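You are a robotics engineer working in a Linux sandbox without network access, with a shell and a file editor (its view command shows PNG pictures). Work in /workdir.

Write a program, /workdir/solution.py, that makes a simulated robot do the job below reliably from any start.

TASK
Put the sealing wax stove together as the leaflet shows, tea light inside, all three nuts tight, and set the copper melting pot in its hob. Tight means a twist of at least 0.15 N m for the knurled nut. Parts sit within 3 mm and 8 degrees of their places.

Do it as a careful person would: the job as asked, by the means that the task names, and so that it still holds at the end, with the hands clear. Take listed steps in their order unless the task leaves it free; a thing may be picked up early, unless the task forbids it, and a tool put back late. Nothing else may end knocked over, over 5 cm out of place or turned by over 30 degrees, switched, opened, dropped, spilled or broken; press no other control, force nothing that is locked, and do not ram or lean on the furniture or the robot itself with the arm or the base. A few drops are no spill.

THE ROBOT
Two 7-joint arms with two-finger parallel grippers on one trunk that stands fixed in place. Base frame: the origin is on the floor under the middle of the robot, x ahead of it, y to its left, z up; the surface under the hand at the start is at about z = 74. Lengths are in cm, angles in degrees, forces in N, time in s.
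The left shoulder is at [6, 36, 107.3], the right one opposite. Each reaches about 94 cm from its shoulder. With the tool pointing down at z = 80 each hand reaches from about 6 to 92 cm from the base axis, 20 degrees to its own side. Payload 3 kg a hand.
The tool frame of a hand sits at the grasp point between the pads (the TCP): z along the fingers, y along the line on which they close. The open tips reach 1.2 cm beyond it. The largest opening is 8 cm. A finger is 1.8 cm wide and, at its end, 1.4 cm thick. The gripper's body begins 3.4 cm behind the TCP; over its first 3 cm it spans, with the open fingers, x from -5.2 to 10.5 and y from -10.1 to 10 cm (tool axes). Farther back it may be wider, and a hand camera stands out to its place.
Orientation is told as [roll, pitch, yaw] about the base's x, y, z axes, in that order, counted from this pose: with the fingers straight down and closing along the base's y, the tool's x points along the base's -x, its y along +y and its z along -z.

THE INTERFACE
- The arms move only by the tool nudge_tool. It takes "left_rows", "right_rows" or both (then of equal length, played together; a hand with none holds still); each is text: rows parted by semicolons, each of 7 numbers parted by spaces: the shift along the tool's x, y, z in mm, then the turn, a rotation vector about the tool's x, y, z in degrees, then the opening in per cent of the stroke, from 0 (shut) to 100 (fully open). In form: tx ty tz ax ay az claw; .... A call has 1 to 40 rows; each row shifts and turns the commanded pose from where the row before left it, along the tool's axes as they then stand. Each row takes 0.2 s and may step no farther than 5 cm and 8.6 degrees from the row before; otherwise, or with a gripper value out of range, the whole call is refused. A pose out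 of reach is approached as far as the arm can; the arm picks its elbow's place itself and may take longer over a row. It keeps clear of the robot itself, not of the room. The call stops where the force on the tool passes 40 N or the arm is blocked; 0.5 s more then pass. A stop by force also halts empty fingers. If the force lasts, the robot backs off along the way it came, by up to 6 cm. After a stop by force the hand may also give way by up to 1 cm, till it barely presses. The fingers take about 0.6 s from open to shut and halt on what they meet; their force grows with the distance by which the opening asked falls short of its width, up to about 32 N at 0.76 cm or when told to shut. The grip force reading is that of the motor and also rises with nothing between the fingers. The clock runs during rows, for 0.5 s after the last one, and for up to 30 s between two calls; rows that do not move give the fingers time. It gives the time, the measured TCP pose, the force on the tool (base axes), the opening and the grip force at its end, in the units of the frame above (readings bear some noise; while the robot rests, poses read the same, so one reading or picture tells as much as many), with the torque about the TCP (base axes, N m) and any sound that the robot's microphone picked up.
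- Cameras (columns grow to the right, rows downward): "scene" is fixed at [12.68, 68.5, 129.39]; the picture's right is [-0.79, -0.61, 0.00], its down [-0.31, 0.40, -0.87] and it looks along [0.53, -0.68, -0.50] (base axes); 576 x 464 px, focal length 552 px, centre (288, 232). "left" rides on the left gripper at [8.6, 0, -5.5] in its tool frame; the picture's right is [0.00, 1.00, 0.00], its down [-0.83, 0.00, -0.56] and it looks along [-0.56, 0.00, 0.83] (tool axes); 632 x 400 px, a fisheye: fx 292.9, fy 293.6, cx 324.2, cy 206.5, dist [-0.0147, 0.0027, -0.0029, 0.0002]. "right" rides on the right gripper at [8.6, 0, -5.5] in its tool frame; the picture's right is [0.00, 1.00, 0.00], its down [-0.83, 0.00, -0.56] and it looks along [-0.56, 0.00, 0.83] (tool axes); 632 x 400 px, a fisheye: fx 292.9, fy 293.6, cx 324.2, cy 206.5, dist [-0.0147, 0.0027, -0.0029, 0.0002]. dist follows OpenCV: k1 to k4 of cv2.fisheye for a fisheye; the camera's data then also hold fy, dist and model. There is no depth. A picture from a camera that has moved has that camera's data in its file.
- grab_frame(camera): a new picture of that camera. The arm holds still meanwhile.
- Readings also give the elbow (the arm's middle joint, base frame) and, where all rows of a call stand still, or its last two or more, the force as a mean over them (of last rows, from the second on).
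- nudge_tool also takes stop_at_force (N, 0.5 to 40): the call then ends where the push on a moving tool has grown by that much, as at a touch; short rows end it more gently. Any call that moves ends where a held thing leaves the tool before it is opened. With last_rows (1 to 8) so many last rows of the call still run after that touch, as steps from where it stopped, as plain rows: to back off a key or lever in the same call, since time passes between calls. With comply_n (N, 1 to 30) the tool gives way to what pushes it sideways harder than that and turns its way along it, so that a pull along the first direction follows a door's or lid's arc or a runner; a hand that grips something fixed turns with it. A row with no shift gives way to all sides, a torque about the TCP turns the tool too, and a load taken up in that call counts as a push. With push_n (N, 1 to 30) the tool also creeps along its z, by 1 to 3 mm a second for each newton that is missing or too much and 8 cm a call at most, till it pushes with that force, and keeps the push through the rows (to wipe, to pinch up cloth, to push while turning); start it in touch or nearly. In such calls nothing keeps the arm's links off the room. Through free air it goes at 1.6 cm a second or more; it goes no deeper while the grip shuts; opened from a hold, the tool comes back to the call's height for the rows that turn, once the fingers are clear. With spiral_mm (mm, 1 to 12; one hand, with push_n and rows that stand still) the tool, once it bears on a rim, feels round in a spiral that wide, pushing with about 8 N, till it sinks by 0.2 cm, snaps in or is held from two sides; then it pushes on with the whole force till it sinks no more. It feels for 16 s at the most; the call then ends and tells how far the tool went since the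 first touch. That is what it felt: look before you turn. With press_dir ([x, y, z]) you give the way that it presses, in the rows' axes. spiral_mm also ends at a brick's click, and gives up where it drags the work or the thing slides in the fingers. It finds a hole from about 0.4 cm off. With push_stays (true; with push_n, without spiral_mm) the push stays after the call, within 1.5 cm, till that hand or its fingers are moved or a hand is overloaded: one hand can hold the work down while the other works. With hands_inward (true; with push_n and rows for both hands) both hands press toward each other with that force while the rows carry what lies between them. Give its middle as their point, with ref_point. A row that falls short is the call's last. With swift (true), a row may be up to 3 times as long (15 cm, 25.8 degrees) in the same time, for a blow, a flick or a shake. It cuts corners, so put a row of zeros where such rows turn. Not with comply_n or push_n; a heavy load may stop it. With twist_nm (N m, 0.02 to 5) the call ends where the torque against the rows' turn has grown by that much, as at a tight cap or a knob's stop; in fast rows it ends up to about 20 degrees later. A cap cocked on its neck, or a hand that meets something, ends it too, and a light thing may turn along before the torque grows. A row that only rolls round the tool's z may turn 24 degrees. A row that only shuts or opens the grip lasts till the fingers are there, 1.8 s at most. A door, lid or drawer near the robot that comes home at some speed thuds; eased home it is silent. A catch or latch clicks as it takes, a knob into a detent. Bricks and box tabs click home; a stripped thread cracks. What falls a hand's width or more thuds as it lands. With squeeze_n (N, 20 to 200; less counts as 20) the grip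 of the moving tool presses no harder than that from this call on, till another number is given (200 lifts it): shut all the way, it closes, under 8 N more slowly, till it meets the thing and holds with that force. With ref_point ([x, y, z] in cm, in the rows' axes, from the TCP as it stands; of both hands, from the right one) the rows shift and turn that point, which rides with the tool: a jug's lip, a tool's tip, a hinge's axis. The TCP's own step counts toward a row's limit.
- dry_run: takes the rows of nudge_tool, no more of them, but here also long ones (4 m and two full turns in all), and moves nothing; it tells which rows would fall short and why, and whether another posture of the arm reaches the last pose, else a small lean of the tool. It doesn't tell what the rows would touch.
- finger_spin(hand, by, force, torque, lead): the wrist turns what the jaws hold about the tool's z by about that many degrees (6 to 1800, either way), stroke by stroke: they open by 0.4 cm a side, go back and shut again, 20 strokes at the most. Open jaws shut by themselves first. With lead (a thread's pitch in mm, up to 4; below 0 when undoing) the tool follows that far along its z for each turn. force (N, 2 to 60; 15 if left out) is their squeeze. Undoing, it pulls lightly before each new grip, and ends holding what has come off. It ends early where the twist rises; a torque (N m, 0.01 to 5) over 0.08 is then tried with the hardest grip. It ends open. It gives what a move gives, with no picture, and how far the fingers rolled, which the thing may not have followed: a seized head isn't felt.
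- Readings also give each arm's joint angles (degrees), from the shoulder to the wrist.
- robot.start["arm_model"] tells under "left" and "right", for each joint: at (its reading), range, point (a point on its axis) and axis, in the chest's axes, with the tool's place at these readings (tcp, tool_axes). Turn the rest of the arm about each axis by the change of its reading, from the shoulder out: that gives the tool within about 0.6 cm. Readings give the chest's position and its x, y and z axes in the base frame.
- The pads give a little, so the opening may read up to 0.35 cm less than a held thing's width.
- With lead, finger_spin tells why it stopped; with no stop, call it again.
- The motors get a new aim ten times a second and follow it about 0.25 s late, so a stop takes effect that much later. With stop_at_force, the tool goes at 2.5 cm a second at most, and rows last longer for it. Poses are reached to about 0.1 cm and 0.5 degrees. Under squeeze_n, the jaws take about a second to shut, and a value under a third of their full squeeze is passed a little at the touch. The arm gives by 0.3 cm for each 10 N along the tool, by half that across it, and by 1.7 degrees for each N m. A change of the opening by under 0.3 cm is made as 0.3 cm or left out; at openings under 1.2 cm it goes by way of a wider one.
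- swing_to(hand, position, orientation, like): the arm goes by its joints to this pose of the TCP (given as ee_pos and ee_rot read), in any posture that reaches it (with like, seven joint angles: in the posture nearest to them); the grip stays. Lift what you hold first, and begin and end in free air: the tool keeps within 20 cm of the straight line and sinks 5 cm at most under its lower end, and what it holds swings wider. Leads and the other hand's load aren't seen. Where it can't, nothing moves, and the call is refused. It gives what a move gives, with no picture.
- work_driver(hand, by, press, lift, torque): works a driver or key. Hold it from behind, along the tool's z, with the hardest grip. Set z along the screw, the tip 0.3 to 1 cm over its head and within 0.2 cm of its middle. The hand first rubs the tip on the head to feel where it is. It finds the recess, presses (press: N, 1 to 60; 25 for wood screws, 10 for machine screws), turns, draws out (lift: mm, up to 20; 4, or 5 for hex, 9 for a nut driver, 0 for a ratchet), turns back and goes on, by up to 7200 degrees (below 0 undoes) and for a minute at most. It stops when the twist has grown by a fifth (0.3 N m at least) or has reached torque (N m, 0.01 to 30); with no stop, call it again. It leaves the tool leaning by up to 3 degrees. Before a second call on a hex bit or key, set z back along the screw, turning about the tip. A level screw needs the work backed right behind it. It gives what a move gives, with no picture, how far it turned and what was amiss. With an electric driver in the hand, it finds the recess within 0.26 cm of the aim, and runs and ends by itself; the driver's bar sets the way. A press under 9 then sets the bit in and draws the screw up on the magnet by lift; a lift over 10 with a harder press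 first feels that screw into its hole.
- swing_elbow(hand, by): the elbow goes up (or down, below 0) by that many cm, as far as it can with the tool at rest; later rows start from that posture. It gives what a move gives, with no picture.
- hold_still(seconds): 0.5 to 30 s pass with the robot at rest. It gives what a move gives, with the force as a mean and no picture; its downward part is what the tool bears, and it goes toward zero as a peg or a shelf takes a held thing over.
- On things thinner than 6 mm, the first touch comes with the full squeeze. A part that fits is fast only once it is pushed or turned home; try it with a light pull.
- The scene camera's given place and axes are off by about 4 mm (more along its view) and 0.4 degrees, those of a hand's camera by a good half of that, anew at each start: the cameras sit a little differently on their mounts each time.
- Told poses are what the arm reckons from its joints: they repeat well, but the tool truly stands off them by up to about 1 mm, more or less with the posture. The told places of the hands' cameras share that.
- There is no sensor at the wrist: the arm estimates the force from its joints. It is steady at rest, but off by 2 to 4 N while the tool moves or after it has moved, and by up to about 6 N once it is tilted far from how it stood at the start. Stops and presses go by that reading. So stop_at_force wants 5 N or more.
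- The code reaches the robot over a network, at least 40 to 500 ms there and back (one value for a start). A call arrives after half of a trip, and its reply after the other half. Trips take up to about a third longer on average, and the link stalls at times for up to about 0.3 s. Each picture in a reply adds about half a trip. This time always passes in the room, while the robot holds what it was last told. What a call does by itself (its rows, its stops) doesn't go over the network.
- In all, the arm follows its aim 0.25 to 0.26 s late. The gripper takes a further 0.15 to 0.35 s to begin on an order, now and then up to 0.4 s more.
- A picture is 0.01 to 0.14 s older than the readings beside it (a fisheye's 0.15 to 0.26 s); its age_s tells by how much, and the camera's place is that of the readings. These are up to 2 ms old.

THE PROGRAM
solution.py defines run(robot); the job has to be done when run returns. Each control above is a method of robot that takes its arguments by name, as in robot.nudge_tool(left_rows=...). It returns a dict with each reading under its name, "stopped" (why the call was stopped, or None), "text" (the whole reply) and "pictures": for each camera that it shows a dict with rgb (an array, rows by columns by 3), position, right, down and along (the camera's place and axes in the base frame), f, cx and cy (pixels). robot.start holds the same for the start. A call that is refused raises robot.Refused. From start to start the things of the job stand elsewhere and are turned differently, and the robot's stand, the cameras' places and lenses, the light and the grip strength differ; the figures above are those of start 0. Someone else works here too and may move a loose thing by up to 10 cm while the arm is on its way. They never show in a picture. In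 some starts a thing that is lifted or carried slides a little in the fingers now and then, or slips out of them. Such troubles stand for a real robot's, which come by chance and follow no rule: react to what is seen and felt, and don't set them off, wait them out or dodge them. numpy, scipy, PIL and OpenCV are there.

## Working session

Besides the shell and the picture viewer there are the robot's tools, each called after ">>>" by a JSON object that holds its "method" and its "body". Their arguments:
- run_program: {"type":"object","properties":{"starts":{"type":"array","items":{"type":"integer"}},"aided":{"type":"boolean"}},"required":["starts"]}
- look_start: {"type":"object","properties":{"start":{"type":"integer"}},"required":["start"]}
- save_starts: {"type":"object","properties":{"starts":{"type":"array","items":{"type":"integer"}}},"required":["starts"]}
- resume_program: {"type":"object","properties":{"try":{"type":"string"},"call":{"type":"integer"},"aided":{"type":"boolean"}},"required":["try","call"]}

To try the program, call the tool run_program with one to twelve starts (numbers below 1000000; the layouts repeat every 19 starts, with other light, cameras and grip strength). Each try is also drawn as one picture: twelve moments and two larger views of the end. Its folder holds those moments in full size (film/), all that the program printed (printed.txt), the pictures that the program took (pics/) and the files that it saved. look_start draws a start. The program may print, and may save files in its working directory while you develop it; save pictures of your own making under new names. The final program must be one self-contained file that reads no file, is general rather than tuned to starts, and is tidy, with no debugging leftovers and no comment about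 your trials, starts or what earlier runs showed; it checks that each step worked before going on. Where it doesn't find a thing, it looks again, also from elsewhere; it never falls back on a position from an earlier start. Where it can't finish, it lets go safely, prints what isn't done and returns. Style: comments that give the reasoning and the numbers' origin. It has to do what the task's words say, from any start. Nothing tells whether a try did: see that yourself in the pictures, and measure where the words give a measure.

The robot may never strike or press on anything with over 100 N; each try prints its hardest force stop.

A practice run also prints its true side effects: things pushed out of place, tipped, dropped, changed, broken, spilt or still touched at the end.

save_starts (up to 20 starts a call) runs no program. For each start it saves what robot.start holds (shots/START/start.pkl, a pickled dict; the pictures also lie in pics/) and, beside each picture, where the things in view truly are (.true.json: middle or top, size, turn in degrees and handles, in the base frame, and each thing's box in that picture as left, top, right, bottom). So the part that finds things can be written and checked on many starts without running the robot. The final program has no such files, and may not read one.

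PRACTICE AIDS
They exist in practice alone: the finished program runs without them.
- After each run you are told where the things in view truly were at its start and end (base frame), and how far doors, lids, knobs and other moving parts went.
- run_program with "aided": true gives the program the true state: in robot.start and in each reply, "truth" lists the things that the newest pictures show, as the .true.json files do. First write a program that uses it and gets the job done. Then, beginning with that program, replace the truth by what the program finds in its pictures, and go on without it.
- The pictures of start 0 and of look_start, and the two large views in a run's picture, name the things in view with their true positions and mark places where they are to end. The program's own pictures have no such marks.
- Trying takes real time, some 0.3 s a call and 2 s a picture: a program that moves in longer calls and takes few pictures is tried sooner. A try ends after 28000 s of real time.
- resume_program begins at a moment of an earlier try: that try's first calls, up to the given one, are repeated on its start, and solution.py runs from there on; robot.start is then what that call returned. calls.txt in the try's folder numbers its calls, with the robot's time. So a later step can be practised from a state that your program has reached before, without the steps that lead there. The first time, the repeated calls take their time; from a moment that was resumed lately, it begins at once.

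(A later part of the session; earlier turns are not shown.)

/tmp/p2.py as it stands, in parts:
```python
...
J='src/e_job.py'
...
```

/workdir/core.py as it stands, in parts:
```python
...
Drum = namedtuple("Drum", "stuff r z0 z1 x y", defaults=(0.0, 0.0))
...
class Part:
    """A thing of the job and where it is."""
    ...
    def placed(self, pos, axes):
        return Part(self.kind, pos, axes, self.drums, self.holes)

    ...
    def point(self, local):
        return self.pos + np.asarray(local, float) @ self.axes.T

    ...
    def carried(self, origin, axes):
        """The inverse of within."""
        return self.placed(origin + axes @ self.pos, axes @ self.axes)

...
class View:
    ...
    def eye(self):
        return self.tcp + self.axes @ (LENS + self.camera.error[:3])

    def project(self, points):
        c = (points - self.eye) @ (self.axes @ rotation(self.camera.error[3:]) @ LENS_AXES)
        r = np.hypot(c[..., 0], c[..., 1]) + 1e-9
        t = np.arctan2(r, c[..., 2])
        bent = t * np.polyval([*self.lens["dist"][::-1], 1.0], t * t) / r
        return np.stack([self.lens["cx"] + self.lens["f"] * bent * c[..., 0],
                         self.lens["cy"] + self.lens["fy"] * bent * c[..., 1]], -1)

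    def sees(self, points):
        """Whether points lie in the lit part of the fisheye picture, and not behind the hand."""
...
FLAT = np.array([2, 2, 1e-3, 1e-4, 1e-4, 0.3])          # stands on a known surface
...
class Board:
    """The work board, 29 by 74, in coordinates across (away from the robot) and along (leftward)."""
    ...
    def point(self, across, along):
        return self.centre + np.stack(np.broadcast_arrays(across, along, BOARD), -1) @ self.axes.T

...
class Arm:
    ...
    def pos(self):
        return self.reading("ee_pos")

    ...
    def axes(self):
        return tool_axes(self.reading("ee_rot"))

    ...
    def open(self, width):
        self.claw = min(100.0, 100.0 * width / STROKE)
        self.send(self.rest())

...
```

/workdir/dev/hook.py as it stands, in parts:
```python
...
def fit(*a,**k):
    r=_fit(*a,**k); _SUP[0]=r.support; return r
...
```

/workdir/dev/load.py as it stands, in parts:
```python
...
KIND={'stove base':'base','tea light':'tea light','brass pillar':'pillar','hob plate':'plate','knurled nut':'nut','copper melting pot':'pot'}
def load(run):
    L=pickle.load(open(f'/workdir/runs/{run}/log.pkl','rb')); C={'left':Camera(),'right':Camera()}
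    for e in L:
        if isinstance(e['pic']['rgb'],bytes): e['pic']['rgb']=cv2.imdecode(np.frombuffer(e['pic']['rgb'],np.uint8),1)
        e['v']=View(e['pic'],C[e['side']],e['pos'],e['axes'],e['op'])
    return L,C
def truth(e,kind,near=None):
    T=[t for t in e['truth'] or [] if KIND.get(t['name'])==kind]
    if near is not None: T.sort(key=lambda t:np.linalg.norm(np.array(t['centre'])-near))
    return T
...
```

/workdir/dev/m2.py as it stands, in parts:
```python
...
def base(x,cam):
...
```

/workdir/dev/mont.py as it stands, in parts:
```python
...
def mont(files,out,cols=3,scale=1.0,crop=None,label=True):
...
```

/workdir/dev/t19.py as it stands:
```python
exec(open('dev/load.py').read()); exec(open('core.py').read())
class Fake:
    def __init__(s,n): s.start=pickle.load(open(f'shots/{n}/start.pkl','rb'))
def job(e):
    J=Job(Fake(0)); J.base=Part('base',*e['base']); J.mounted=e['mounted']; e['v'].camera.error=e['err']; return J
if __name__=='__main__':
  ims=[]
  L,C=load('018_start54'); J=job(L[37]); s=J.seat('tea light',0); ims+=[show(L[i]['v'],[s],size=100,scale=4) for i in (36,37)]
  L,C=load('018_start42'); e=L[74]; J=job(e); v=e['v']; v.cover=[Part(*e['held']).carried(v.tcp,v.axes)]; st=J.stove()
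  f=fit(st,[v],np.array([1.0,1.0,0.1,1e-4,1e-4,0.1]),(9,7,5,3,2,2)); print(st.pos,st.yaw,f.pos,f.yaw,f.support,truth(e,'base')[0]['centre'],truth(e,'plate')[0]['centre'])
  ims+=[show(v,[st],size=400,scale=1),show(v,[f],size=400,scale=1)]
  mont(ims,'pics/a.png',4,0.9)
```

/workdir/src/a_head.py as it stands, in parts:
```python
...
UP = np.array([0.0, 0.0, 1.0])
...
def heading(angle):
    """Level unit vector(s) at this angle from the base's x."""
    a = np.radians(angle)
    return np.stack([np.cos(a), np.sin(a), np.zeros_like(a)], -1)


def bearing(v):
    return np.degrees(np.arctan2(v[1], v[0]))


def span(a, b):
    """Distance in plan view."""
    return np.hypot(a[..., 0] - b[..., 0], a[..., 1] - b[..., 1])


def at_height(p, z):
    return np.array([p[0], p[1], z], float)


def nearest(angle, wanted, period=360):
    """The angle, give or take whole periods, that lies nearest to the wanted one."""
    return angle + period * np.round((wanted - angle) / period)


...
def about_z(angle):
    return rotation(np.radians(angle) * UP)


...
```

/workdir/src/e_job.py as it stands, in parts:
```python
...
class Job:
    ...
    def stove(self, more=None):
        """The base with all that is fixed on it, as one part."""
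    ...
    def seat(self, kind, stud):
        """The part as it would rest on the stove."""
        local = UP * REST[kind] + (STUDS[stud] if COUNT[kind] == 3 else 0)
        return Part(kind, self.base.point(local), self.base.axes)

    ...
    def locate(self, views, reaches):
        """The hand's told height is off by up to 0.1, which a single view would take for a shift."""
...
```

```bash
cd /workdir && cat > dev/t20.py <<'EOF'
exec(open('dev/t19.py').read().split("if __name__")[0])
rows=[];data=[]
for d in sorted(glob.glob('runs/01[78]_start*')):
    run=d.split('/')[1]; L,C=load(run)
    idx=[i for i,e in enumerate(L) if e['tag']=='inspect' and not e['mounted']]
    if len(idx)<2: continue
    i,j=idx[-2:]; V=[L[i]['v'],L[j]['v']]; J=job(L[j]); J.locate(V,(12,8,5,3,2,2))
    T=truth(L[j],'tea light')
    if not T: continue
    for v in V: v.cover=[J.stove()]
    s=J.seat('tea light',0); out=[]
    for st,r,h in (('wax',1.85,1.53),('wax',1.9,1.6),('wax',1.95,1.6),('any',1.9,1.6),('any',1.95,1.6)):
        p=fit(Part('tea light',s.pos,s.axes,[Drum(st,r,0,h)]),V,np.array([0.5,0.5,0.5,0.03,0.03,0.1]),(7,5,4,3,2,2))
        e=p.pos+UP*.8-T[0]['centre']; out.append([np.hypot(*e[:2]),e[2],p.support])
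    rows.append(out); print(run,T[0]['size'],np.array(T[0]['centre'])-s.pos,np.array(out).ravel())
R=np.array(rows); print(R.mean(0),R.std(0),R.min(0),R.max(0),sep='\n')
EOF
python dev/t20.py; grep -n -B8 -A22 '!!' runs/018_start49/trace.txt | cut -c1-220 | head -70
```

```text
017_start19 [3.8, 3.8, 1.6] [0.06 0.01 0.8 ] [ 0.09  0.17  0.85  0.1  -0.04  0.96  0.11 -0.15  0.92  0.08 -0.04  0.94  0.08 -0.2   0.9 ]
017_start20 [3.8, 3.8, 1.6] [ 0.04 -0.11  0.8 ] [ 0.06  0.2   0.74  0.1  -0.08  0.86  0.09 -0.16  0.88  0.07 -0.04  0.94  0.07 -0.19  0.94]
017_start23 [3.8, 3.8, 1.6] [0.15 0.08 0.8 ] [ 0.18  0.32  0.8   0.17  0.14  0.96  0.17  0.03  0.84  0.17  0.14  0.94  0.14 -0.03  0.82]
017_start25 [3.8, 3.8, 1.6] [-0.05 -0.06  0.8 ] [ 0.06  0.3   0.83  0.06  0.09  0.96  0.05 -0.03  0.92  0.06  0.09  0.94  0.09 -0.08  0.93]
017_start29 [3.8, 3.8, 1.6] [14.31  0.53 -0.9 ] [14.32  0.51  0.   14.32  0.28  0.   14.23 -0.21  0.   14.39  0.97  0.81 14.39  0.84  0.82]
017_start31 [3.8, 3.8, 1.6] [-0.07 -0.11  0.8 ] [ 0.1   0.28  0.81  0.11  0.07  0.96  0.12 -0.05  0.89  0.11  0.07  0.94  0.12 -0.1   0.88]
017_start34 [3.8, 3.8, 1.6] [-0.07  0.01  0.8 ] [ 0.06  0.23  0.8   0.08 -0.    0.96  0.03 -0.09  0.96  0.05  0.02  0.94  0.07 -0.13  0.94]
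017_start37 [3.8, 3.8, 1.6] [-0.   -0.02  0.8 ] [ 0.04  0.24  0.77  0.05  0.01  0.96  0.01 -0.08  0.96  0.04  0.03  0.94  0.06 -0.13  0.94]
018_start38 [3.8, 3.8, 1.6] [0.08 0.02 0.8 ] [ 0.08  0.19  0.8   0.07  0.    0.96  0.09 -0.11  0.86  0.08  0.01  0.94  0.07 -0.16  0.81]
018_start39 [3.8, 3.8, 1.6] [-0.03  0.08  0.8 ] [ 0.03  0.28  0.83  0.04  0.07  0.96  0.04 -0.05  0.88  0.02  0.07  0.94  0.04 -0.1   0.89]
018_start42 [3.8, 3.8, 1.6] [-0.05  0.01  0.8 ] [ 0.02  0.33  0.85  0.03  0.13  0.96  0.02  0.01  0.86  0.02  0.12  0.94  0.04 -0.04  0.87]
018_start44 [3.8, 3.8, 1.6] [-0.02 -0.04  0.8 ] [ 0.12  0.3   0.82  0.13  0.08  0.96  0.13 -0.02  0.93  0.12  0.09  0.94  0.13 -0.07  0.9 ]
018_start46 [3.8, 3.8, 1.6] [0.04 0.04 0.8 ] [ 0.1   0.29  0.81  0.1   0.07  0.96  0.13 -0.03  0.94  0.1   0.08  0.94  0.08 -0.08  0.91]
018_start47 [3.8, 3.8, 1.6] [-0.05  0.09  0.8 ] [ 0.01  0.21  0.85  0.02  0.    0.96  0.04 -0.11  0.94  0.01  0.    0.94  0.01 -0.16  0.9 ]
018_start48 [3.8, 3.8, 1.6] [0.02 0.01 0.8 ] [ 0.11  0.24  0.8   0.12 -0.    0.96  0.15 -0.08  0.96  0.12  0.03  0.94  0.11 -0.13  0.94]
018_start49 [3.8, 3.8, 1.6] [0.1  0.02 0.8 ] [ 0.11  0.26  0.81  0.11  0.03  0.96  0.13 -0.08  0.95  0.1   0.04  0.94  0.09 -0.13  0.92]
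018_start50 [3.8, 3.8, 1.6] [0.04 0.08 0.8 ] [ 0.04  0.22  0.94  0.05  0.05  0.96  0.08 -0.06  0.85  0.05  0.04  0.94  0.04 -0.11  0.91]
018_start53 [3.8, 3.8, 1.6] [-0.11 -0.04  0.8 ] [ 0.09  0.24  0.85  0.09  0.04  0.96  0.06 -0.05  0.96  0.08  0.04  0.94  0.09 -0.11  0.94]
018_start54 [3.8, 3.8, 1.6] [0.14 0.03 0.8 ] [ 0.14  0.35  0.77  0.14  0.11  0.96  0.17  0.02  0.96  0.14  0.13  0.94  0.13 -0.03  0.94]
018_start56 [3.8, 3.8, 1.6] [0.07 0.05 0.8 ] [ 0.09  0.23  0.82  0.09 -0.    0.96  0.11 -0.12  0.93  0.08  0.01  0.94  0.07 -0.16  0.91]
[[ 0.79  0.27  0.78]
 [ 0.8   0.05  0.91]
 [ 0.8  -0.07  0.87]
 [ 0.8   0.1   0.93]
 [ 0.8  -0.06  0.9 ]]
[[3.1  0.07 0.18]
 [3.1  0.08 0.21]
 [3.08 0.06 0.2 ]
 [3.12 0.21 0.03]
 [3.12 0.21 0.04]]
[[ 0.01  0.17  0.  ]
 [ 0.02 -0.08  0.  ]
 [ 0.01 -0.21  0.  ]
 [ 0.01 -0.04  0.81]
 [ 0.01 -0.2   0.81]]
[[14.32  0.51  0.94]
 [14.32  0.28  0.96]
 [14.23  0.03  0.96]
 [14.39  0.97  0.94]
 [14.39  0.84  0.94]]
89- 344.1  lowered True [63.39 -2.13 82.23] [  0.1  -0.8 -25.5] high 0.05
90- 352.8  inspect left 0.76 [61.81 -5.4 ] 4 err [ 0.11 -0.    0.05] tilt 0/0 dyaw -0.3
91- 352.8  measure ('plate', 0) 0.75 [ 0.06 -0.07  0.03]
92- 352.8 == nut 1 call 232
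93- 362.0  examine right nut [ 71.39 -17.14  74.9 ] err [-0.01 -0.04  0.  ] tilt 0/0
94- 362.0  pick nut [ 71.39 -17.14  76.35] [ 0  0 90]
95- 372.6  picked, hover support 0.69
96- 372.6   #245 STOP row 6 (right hand): the held thing left the tool; the commanded pose is now the measured one 
97: 374.1 !! MISHAP in send the part slipped out of the fingers pic 72 call 245 [(array([ 56.05,  36.01, 101.9 ]), array([ 0.1, -0.1, -0.3]), 5.42), (array([ 70.99, -16.27,  86.56]), array([ 0.1, -0.1, 85.1]), 0.0)]
98- 376.5   elbow right [30.29, -30.01, 128.2]
99- 385.4 survey pot(62,-29|0.95) nut(66,-17|0.96 t175) nut(69,-41|0.83) nut(76,-33|0.76)
100- 401.5  inspect right 0.60 [61.75 -5.41] 4 err [ 0.05 -0.01  0.05] tilt 0/0 dyaw 0.0
101- 401.5  measure ('nut', 0) 0.08 None
102- 406.9  examine right nut [ 65.66 -16.77  76.31] err [-0.05  0.02  0.01] tilt 179/180
103: 406.9 !! MISHAP in shift the nut cannot be gripped where it lies pic 80 call 264 [(array([ 56.12,  36.03, 102.07]), array([0.3, 0.2, 0.1]), 7.99), (array([ 65.19, -16.56,  87.99]), array([  0. ,   0. , -22.1]), 7.92
104- 415.1 survey pot(62,-29|0.97) nut(66,-17|0.96 t175) nut(69,-41|0.83) nut(76,-33|0.75)
105- 429.6  examine right nut [ 65.66 -16.75  76.22] err [-0.05  0.06 -0.08] tilt 178/180
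106: 429.6 !! MISHAP in shift the nut cannot be gripped where it lies pic 86 call 277 [(array([ 55.96,  36.01, 102.03]), array([ 0. , -0.2,  0.2]), 7.99), (array([ 65.24, -17.18,  87.99]), array([ 0. ,  0.2, 57.7]), 7.92
107- 438.6 survey pot(62,-29|0.95) nut(66,-17|0.95 t176) nut(69,-41|0.83) nut(76,-33|0.76)
108- 452.9  examine right nut [ 65.67 -16.79  76.35] err [-0.04  0.01  0.05] tilt 179/180
109: 452.9 !! MISHAP in shift the nut cannot be gripped where it lies pic 92 call 290 [(array([ 55.86,  36.01, 101.91]), array([-0.1,  0.2,  0.2]), 7.99), (array([ 65.4 , -16.98,  87.93]), array([-0.1,  0.3, 57.9]), 7.92
110- 461.7 survey pot(62,-29|0.96) nut(66,-17|0.95 t176) nut(69,-41|0.83) nut(76,-33|0.76)
111- 474.9  examine right nut [ 65.68 -16.76  76.3 ] err [-0.03  0.05 -0.  ] tilt 179/180
112: 474.9 !! MISHAP in shift the nut cannot be gripped where it lies pic 98 call 303 [(array([ 55.95,  35.99, 102.  ]), array([ 0. ,  0.3, -0.2]), 7.99), (array([ 65.32, -17.07,  88.05]), array([-0.1, -0.3, 58.1]), 7.92
```

```bash
cd /workdir && cat > dev/t21.py <<'EOF'
exec(open('dev/t19.py').read().split("if __name__")[0])
R={'examine':[],'watch':[],'pick':[],'survey':[]}
M=(('wax',1.85,1.53),('wax',1.9,1.6),('any',1.85,1.65),('any',1.9,1.6))
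for d in sorted(glob.glob('runs/01[78]_start*')):
    run=d.split('/')[1]; L,C=load(run)
    for i,e in enumerate(L):
        T=truth(e,'tea light')
        if not T or e['mounted'] or e['base'] is None: continue
        e['v'].camera.error=e['err']; c=np.array(T[0]['centre'])
        if T[0]['tilt']>3: continue
        if e['tag']=='examine' and L[i-1]['tag']=='examine' and span(c,e['pos'])<12 and e['v'].sees(c[None])[0] and L[i+1]['tag']=='pick' and span(c,L[i+1]['pos'])<1:
            V=[L[i-1]['v'],e['v']]; dbt=FLAT; re=(9,6,4,3,2,2); fr=np.eye(3)
        elif e['tag']=='pick' and span(c,e['pos'])<1: V=[e['v']]; dbt=np.array([0.3,0.3,0.1,0.01,0.01,0.03]); re=(6,4,3,2); fr=np.eye(3)
        elif e['tag']=='watch' and e['held'] and e['held'][0]=='tea light': V=[e['v']]; dbt=np.array([0.04,0.04,0.15,0.005,0.005,0.03]); re=(4,3,2,2); fr=e['axes']; e['v'].cover=[job(e).stove()]
        else: continue
        out=[]
        for st,r,h in M:
            g=Part('tea light',c-.8*UP,np.eye(3),[Drum(st,r,0,h)])
            if e['tag']=='watch': g=g.placed(at_height(Part(*e['held']).carried(e['pos'],e['axes']).pos,g.pos[2]),g.axes)
            p=fit(g,V,dbt,re,fr); er=p.pos+UP*.8-c; out.append([np.hypot(*er[:2]),er[2],p.support])
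        R[e['tag']].append(out)
for k,r in R.items():
    if r: r=np.array(r); print(k,len(r)); print(np.hstack([r.mean(0),r.std(0),r.min(0),r.max(0)]))
EOF
python dev/t21.py; grep -n -B12 -A12 '!!' runs/018_start48/trace.txt | cut -c1-250 | head -60
```

```text
examine 33
[[ 0.07  0.    0.94  0.04  0.    0.03  0.01 -0.    0.83  0.18  0.    0.96]
 [ 0.07 -0.    0.82  0.04  0.    0.05  0.01 -0.    0.7   0.18 -0.    0.94]
 [ 0.08 -0.    0.81  0.05  0.    0.04  0.01 -0.    0.7   0.19  0.    0.88]
 [ 0.09 -0.    0.69  0.05  0.    0.05  0.01 -0.    0.59  0.2  -0.    0.78]]
watch 74
[[ 0.07  0.11  0.6   0.04  0.07  0.16  0.01 -0.03  0.21  0.22  0.3   0.95]
 [ 0.09  0.01  0.57  0.04  0.08  0.18  0.   -0.14  0.06  0.19  0.17  0.9 ]
 [ 0.1   0.02  0.76  0.06  0.06  0.13  0.02 -0.15  0.48  0.24  0.18  0.94]
 [ 0.13  0.01  0.7   0.08  0.06  0.16  0.01 -0.15  0.4   0.3   0.17  0.94]]
pick 32
[[ 0.14 -0.05  0.91  0.05  0.04  0.05  0.02 -0.12  0.76  0.26  0.07  0.95]
 [ 0.28 -0.31  0.92  0.05  0.04  0.05  0.17 -0.36  0.78  0.39 -0.17  0.95]
 [ 0.14 -0.01  0.72  0.08  0.14  0.09  0.03 -0.22  0.53  0.3   0.22  0.92]
 [ 0.2  -0.12  0.72  0.09  0.17  0.1   0.08 -0.35  0.52  0.38  0.14  0.95]]
25- 170.9  locate 0.89 err [-0.02  0.07  0.05] tilt 0/0 dyaw 0.4
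26- 174.8   #102 STOP row 29 (right hand): f 
27- 181.4   feel True left 0.24 [0.6 1.5 2.1] [-0.22  0.1  -0.02]
28- 181.4  watch pic 36 op 3.65  err [ 0.02  0.06 -0.01] tilt 0/0
29- 181.4  lowered True [ 60.52 -14.31  78.62] [ 0.3 -5.9 30.4] high -0.01
30- 191.3  inspect right 0.88 [ 60.68 -14.31] 91 err [-0.02  0.09  0.05] tilt 0/0 dyaw 0.5
31- 191.3  measure ('tea light', 0) 0.80 [0.1  0.08 0.24]
32- 191.3 == pillar 1 call 109
33- 200.6  examine left pillar [71.28 16.98 74.9 ] err [-0.02 -0.02  0.  ] tilt 0/0
34- 200.6  pick pillar [71.28 16.98 78.7 ] [  0   0 345]
35- 211.8  picked, hover support 0.92
36- 211.8   #122 STOP row 4 (left hand): the held thing left the tool; the commanded pose is now the measured one 
37: 213.1 !! MISHAP in send the part slipped out of the fingers pic 41 call 122 [(array([71.22, 16.96, 88.26]), array([ -0.2,  -0.2, -15.1]), 0.0), (array([ 55.92, -35.97, 102.08]), array([-0.2,  0. ,  0. ]), 4.75)]
38- 223.8 survey pla(61,4|0.85) pot(59,-48|0.93) nut(72,-5|0.83) nut(57,-39|0.88) nut(69,-49|0.81 t10) pil(63,20|0.74) pil(56,21|0.76) pil(71,17|0.70)
39- 239.8  inspect right 0.74 [ 60.67 -14.32] 90 err [-0.03  0.08  0.05] tilt 0/0 dyaw 0.5
40- 239.8  measure ('pillar', 0) 0.13 None
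41- 249.4  examine left pillar [71.22 16.98 74.9 ] err [ 0.02 -0.02  0.  ] tilt 0/0
42- 249.4  pick pillar [71.22 16.98 78.7 ] [  0   0 345]
43- 260.6  picked, hover support 0.94
44- 266.6  watch pic 51 op 1.32  err [ 0.03 -0.    0.04] tilt 0/0
45- 266.6  locate 0.85 err [ 0.03 -0.04  0.05] tilt 0/0 dyaw 0.5
46- 268.2   #153 STOP row 25 (left hand): fo 
47- 274.0   feel True left 0.27 [ 2.3 -0.2  0.1] [-0.02  0.25  0.15]
48- 274.0  watch pic 52 op 1.31 SLIDE [ 0.13  0.   -0.16] err [ 0.06 -0.01  0.18] tilt 3/0
49- 274.0  lowered True [60.61 -9.78 80.88] [  0.3   0.5 -45. ] high 0.18
--
70- 354.9   #203 STOP row 9 (left hand): for 
71- 357.5   feel True left 5.26 [1.9 0.9 0.7] [-0.08  0.35  0.19]
72- 357.5  watch pic 66 op 1.39  err [ 0.05 -0.03  0.01] tilt 1/0
73- 362.5   feel False left 0.24 [0.8 1.6 2. ] [-0.13  0.2   0.23]
74- 362.5  lowered True [ 64.8  -16.66  80.9 ] [ -0.1  -0.7 -45. ] high -0.01
75- 372.1  inspect left 0.86 [ 60.71 -14.37] 91 err [0.01 0.03 0.05] tilt 0/0 dyaw -0.2
76- 372.1  measure ('pillar', 2) 0.77 [-0.02 -0.03  0.01]
77- 372.1 == hob plate call 211
78- 378.3  examine left plate [61.65  3.73 76.32] err [0.05 0.03 0.02] tilt 0/0 dyaw 0.0
79- 378.3  pick plate [63.37  6.96 76.82] [  0.     0.   -27.97]
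80- 390.8  picked, hover support 0.88
81- 390.8   #223 STOP row 4 (left hand): the held thing left the tool; the commanded pose is now the measured one 
82: 392.3 !! MISHAP in send the part slipped out of the fingers pic 71 call 223 [(array([63.52,  5.86, 85.44]), array([  0. ,  -0.3, -29.7]), 0.0), (array([ 56.06, -35.9 , 102.  ]), array([ 0. , -0.4,  0.4]), 7.95)]
83- 404.5 survey pla(62,4|0.90) pot(59,-48|0.91) nut(72,-5|0.87) nut(57,-39|0.85) nut(69,-49|0.81 t9)
84- 418.8  inspect right 0.26 [ 60.68 -14.3 ] 91 err [-0.02  0.1   0.05] tilt 0/0 dyaw -0.0
85- 418.8  measure ('plate', 0) 0.15 None
86- 428.5  examine left plate [61.74  4.19 76.35] err [ 0.04 -0.01  0.05] tilt 0/0 dyaw 0.0
87: 428.5 !! MISHAP in shift the plate cannot be gripped where it lies pic 79 call 242 [(array([61.53,  4.64, 88.05]), array([ -0.1,   0.1, -69.8]), 8.0), (array([ 55.98, -35.94, 102.02]), array([-0.3,  0.1,  0.2]), 7.95)]
88- 439.9 survey pla(62,4|0.80) pot(59,-48|0.87) nut(57,-39|0.87) nut(72,-5|0.83) nut(69,-49|0.81 t9)
89- 450.6  examine left plate [61.74  4.17 76.31] err [ 0.04 -0.03  0.01] tilt 0/0 dyaw -0.1
90- 450.6  pick plate [58.09  3.98 76.82] [  0.     0.   -87.11]
91- 450.6   elbow left [28.1, 29.3, 130.4]
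92- 463.6  picked, hover support 0.90
93- 467.7  watch pic 87 op 4.35  err [-0.07 -0.    0.03] tilt 0/0 dyaw 0.5
94- 467.7  locate 0.74 err [0.07 0.06 0.05] tilt 0/0 dyaw 0.2
95- 471.6   #268 STOP row 10 (left hand): fo 
96- 474.2   feel True left 0.63 [ 1.1  1.6 -0.6] [-0.21  0.3   0.23]
97- 474.2  watch pic 88 op 4.35  err [-0.05  0.06 -0.03] tilt 0/0 dyaw 1.1
98- 474.2   #270 STOP row 4 (left hand): for 
99- 476.3   feel True left 0.57 [ 1.6  1.8 -1.6] [-0.29  0.23  0.2 ]
```

```bash
cd /workdir && cat > dev/t22.py <<'EOF'
exec(open('dev/t19.py').read().split("if __name__")[0])
ims=[]
for run,i0 in (('018_start49',73),('018_start54',None),('017_start37',96)):
    L,C=load(run)
    for e in L: e['v'].camera.error=e['err']
    idx=[i for i,e in enumerate(L) if e['tag']=='overview' and ('plate',0) in e['mounted']][:4]
    if len(idx)<4: continue
    V=[L[i]['v'] for i in idx]; B=Board(V)
    print(run,B.centre,bearing(B.axes[:,0]),[ (t['name'],t['centre'],t['size']) for t in L[idx[0]]['truth'] if KIND.get(t['name']) is None])
    for v in (V[0],V[3]):
        u,w=np.mgrid[-15:5:0.04,10:32:0.04]; P=B.point(u,w)+1.4*UP
        im=cv2.remap(v.lens['rgb'][:,:,::-1].copy(),v.project(P).astype(np.float32),None,cv2.INTER_CUBIC)
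        for a in np.arange(-9.5,-2,1.):
            for b in (15.4,20.4): cv2.circle(im,(int((b-10)/.04),int((a+15)/.04)),20,(0,255,0),1)
        for a in (-11,-5,1): cv2.circle(im,(int((29-10)/.04),int((a+15)/.04)),12,(0,255,0),1)
        ims.append(im)
mont(ims,'pics/a.png',2,0.9)
EOF
python dev/t22.py
```

```text
018_start49 [69.28 -5.56  0.  ] -0.4373626708984375 [('stove work board', [69.6, -5.5, 75.1], [74.0, 29.0, 2.3]), ('stove leaflet', [100.4, 0.4, 87.3], [42.0, 19.3, 26.5])]
017_start37 [68.93 -8.07  0.  ] 0.325540691614151 [('stove work board', [69.2, -8.0, 75.1], [74.0, 29.0, 2.3])]
```

View /workdir/pics/a.png

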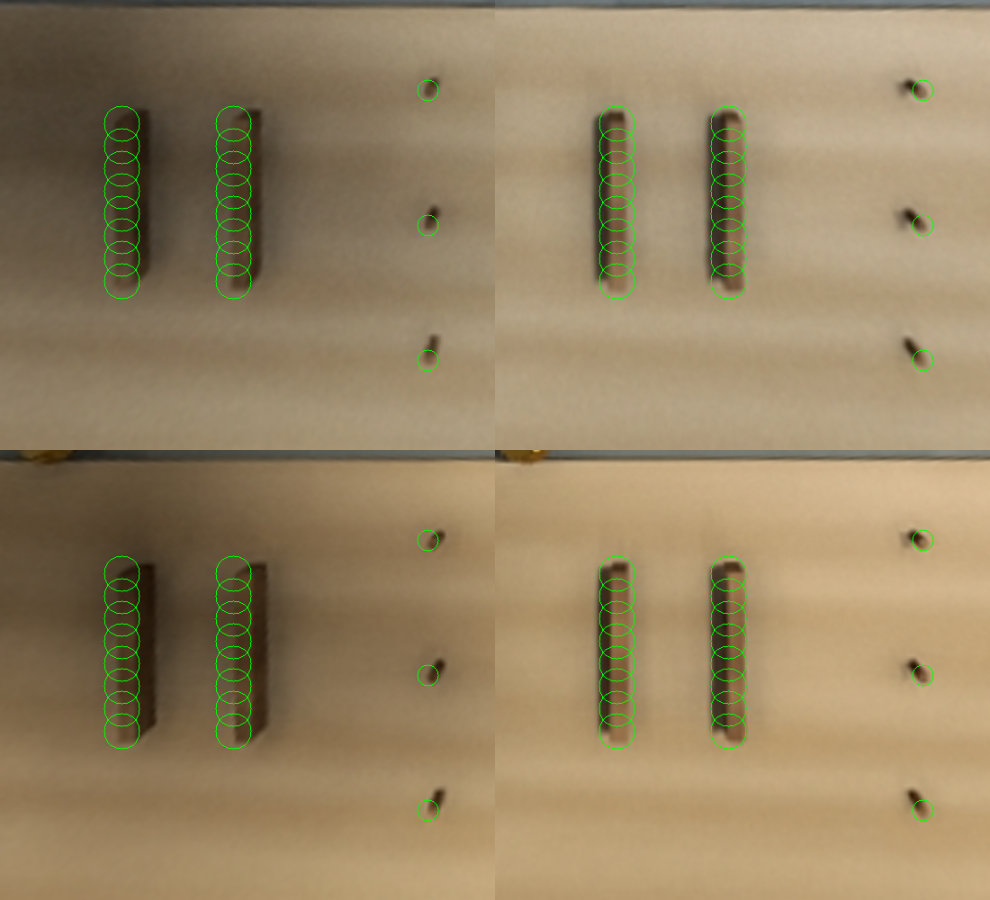

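```bash
cd /workdir && sed -n '/== hob plate/,/== running down nut 1/p' runs/018_start42/trace.txt | cut -c1-200; cat > dev/t23.py <<'EOF'
exec(open('dev/t19.py').read().split("if __name__")[0])
rng=np.random.default_rng(0); good=[];bad=[]
for d in sorted(glob.glob('runs/018_start*'))[::2]:
    L,C=load(d.split('/')[1])
    for i,e in enumerate(L):
        if e['tag']=='watch' and e['held'] and e['held'][0]!='base' and L[i-1]['tag']=='pick':
            J=job(e); v=e['v']; h=Part(*e['held']).carried(v.tcp,v.axes)
            if span(h.pos,J.base.pos)>6: continue
            v.cover=[h]; st=J.stove(); dbt=np.array([1.0,1.0,0.1,1e-4,1e-4,0.1])
            f0=fit(st,[v],dbt,(9,7,5,3,2,2)); good.append((f0.support,h.kind))
            for dist in (0.4,0.8,1.5,3,6):
                f=fit(st.placed(st.pos+dist*heading(rng.uniform(0,360)),about_z(st.yaw+rng.normal()*dist*3)),[v],dbt,(9,7,5,3,2,2))
                if span(f.pos,f0.pos)>0.15 or abs(nearest(f.yaw-f0.yaw,0))>2: bad.append((f.support,dist,h.kind,span(f.pos,f0.pos),nearest(f.yaw-f0.yaw,0)))
print(len(good),[(round(a,2),b) for a,b in sorted(good)[:12]]); print(len(bad)); 
for b in sorted(bad)[::-1][:25]: print('%.2f d%.1f %s off %.2f yaw %.1f'%b)
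EOF
python dev/t23.py
```

```text
 339.6 == hob plate call 211
 345.2  examine left plate [62.96 12.02 76.29] err [-0.04  0.02 -0.01] tilt 0/0 dyaw 0.2
 345.2  pick plate [64.78 15.19 76.78] [  0.     0.   -29.78]
 354.4  picked, hover support 0.89
 359.3  watch pic 65 op 4.33  err [-0.02 -0.02 -0.01] tilt 0/0 dyaw -0.5
 359.3  locate 0.87 err [ 0.1  -0.02  0.05] tilt 0/0 dyaw 0.7
 362.7   #228 STOP row 5 (left hand): for 
 364.4   feel True left 1.73 [-0.2 -1.1 -0.6] [ 0.21 -0.17  0.14]
 364.4  watch pic 66 op 4.33  err [-0.04  0.05  0.01] tilt 0/0 dyaw -0.1
 368.7   #234 STOP row 5 (left hand): for 
 370.4   feel True left 1.73 [-0.5 -0.5 -0.1] [-0.03 -0.17  0.15]
 370.4  watch pic 67 op 4.33  err [-0.05 -0.01 -0.01] tilt 0/0 dyaw -0.1
 374.8   #240 STOP row 9 (left hand): for 
 377.2   feel True left 0.51 [ 0.5  0.5 -0.9] [-0.02 -0.03  0.15]
 377.2  watch pic 68 op 4.33  err [-0.08 -0.01 -0.04] tilt 0/2 dyaw -0.6
 377.2  lowered True [62.43 -2.63 82.47] [  0.    0.1 -21.6] high 0.26
 386.0  inspect left 0.70 [61.06 -5.96] 8 err [-0.04  0.04  0.05] tilt 0/0 dyaw 0.2
 386.0  measure ('plate', 0) 0.73 [-0.13  0.01  0.19]
 386.0 == nut 1 call 247
 395.2  examine right nut [ 62.26 -26.7   74.9 ] err [0.16 0.   0.  ] tilt 0/0
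 395.2  pick nut [ 62.26 -26.7   76.35] [ 0  0 15]
 405.8  picked, hover support 0.91
 411.1  watch pic 74 op 2.38  err [0.06 0.07 0.07] tilt 0/0
 411.1 !! MISHAP in locate the stove is no longer where it was seen pic 74 call 262 [(array([ 55.85,  35.99, 101.94]), array([-0.2, -0.1,  0. ]), 5.43), (array([65.57, -5.32, 85.97]), array([ 0. ,  0.
 421.2 survey pot(63,-41|0.90) nut(57,-36|0.87) nut(80,-19|0.85 t10)
 435.7  watch pic 79 op 2.38  err [0.12 0.02 0.03] tilt 0/1
 437.4   #278 STOP row 8 (right hand): fo 
 439.6   feel True left 0.29 [-0.1 -0.7  0.4] [-0.06 -0.07  0.08]
 442.4  stood at [ 56.88 -31.03  78.75]
 448.8  examine right nut [ 79.66 -19.37  74.9 ] err [0.16 0.03 0.  ] tilt 0/0
 448.8  pick nut [ 79.66 -19.37  76.35] [ 0  0 15]
 460.0  picked, hover support 0.91
 463.1  watch pic 83 op 2.38  err [ 0.14  0.08 -0.05] tilt 0/0
 463.1  locate 0.52 err [-0.06  0.09  0.05] tilt 0/0 dyaw -2.7
 466.5   #297 STOP row 5 (right hand): fo 
 468.2   feel True left 0.69 [-1.3  1.5 -0.4] [-0.27 -0.21  0.03]
 468.2  watch pic 84 op 2.38  err [ 0.15  0.06 -0.06] tilt 0/0
 474.4   feel False left 0.19 [1.9 2.7 3.5] [-0.03 -0.01  0.01]
 474.4  lowered True [65.84 -5.32 84.06] [-0.2 -0.6 30. ] high -0.06
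 483.2  inspect right 0.77 [61.24 -6.01] 8 err [ 0.14 -0.01  0.05] tilt 0/0 dyaw -0.2
 483.2  measure ('nut', 0) 0.81 [0.2  0.09 0.02]
 483.2 == running down nut 1 call 309
47 [(np.float64(0.49), 'nut'), (np.float64(0.52), 'nut'), (np.float64(0.59), 'nut'), (np.float64(0.64), 'nut'), (np.float64(0.65), 'nut'), (np.float64(0.65), 'nut'), (np.float64(0.67), 'pot'), (np.float64(0.68), 'nut'), (np.float64(0.69), 'pot'), (np.float64(0.69), 'nut'), (np.float64(0.7), 'nut'), (np.float64(0.7), 'nut')]
144
0.68 d1.5 nut off 0.00 yaw 18.5
0.64 d0.8 nut off 0.00 yaw -2.9
0.53 d1.5 tea light off 0.39 yaw -1.0
0.49 d0.8 plate off 0.02 yaw 7.6
0.46 d3.0 plate off 0.02 yaw 12.3
0.46 d0.8 pot off 0.22 yaw 0.6
0.46 d0.8 nut off 0.15 yaw 2.0
0.45 d3.0 plate off 0.01 yaw 17.5
0.31 d1.5 pillar off 0.67 yaw 1.8
0.30 d3.0 tea light off 1.10 yaw 6.1
0.30 d1.5 tea light off 0.68 yaw 4.8
0.28 d1.5 pillar off 0.45 yaw 5.2
0.28 d1.5 pillar off 0.76 yaw 6.1
0.26 d1.5 pillar off 0.48 yaw 4.8
0.25 d0.8 nut off 0.26 yaw 0.9
0.25 d1.5 pillar off 0.87 yaw 8.4
0.25 d3.0 pillar off 2.88 yaw -7.5
0.24 d3.0 pillar off 2.23 yaw 2.7
0.23 d3.0 tea light off 2.46 yaw 3.7
0.23 d6.0 nut off 5.61 yaw -44.0
0.22 d3.0 pillar off 1.93 yaw -3.6
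0.21 d1.5 tea light off 0.50 yaw -6.3
0.21 d3.0 plate off 3.66 yaw 4.4
0.19 d6.0 pillar off 6.49 yaw -35.6
0.18 d3.0 pillar off 2.92 yaw -17.1
```

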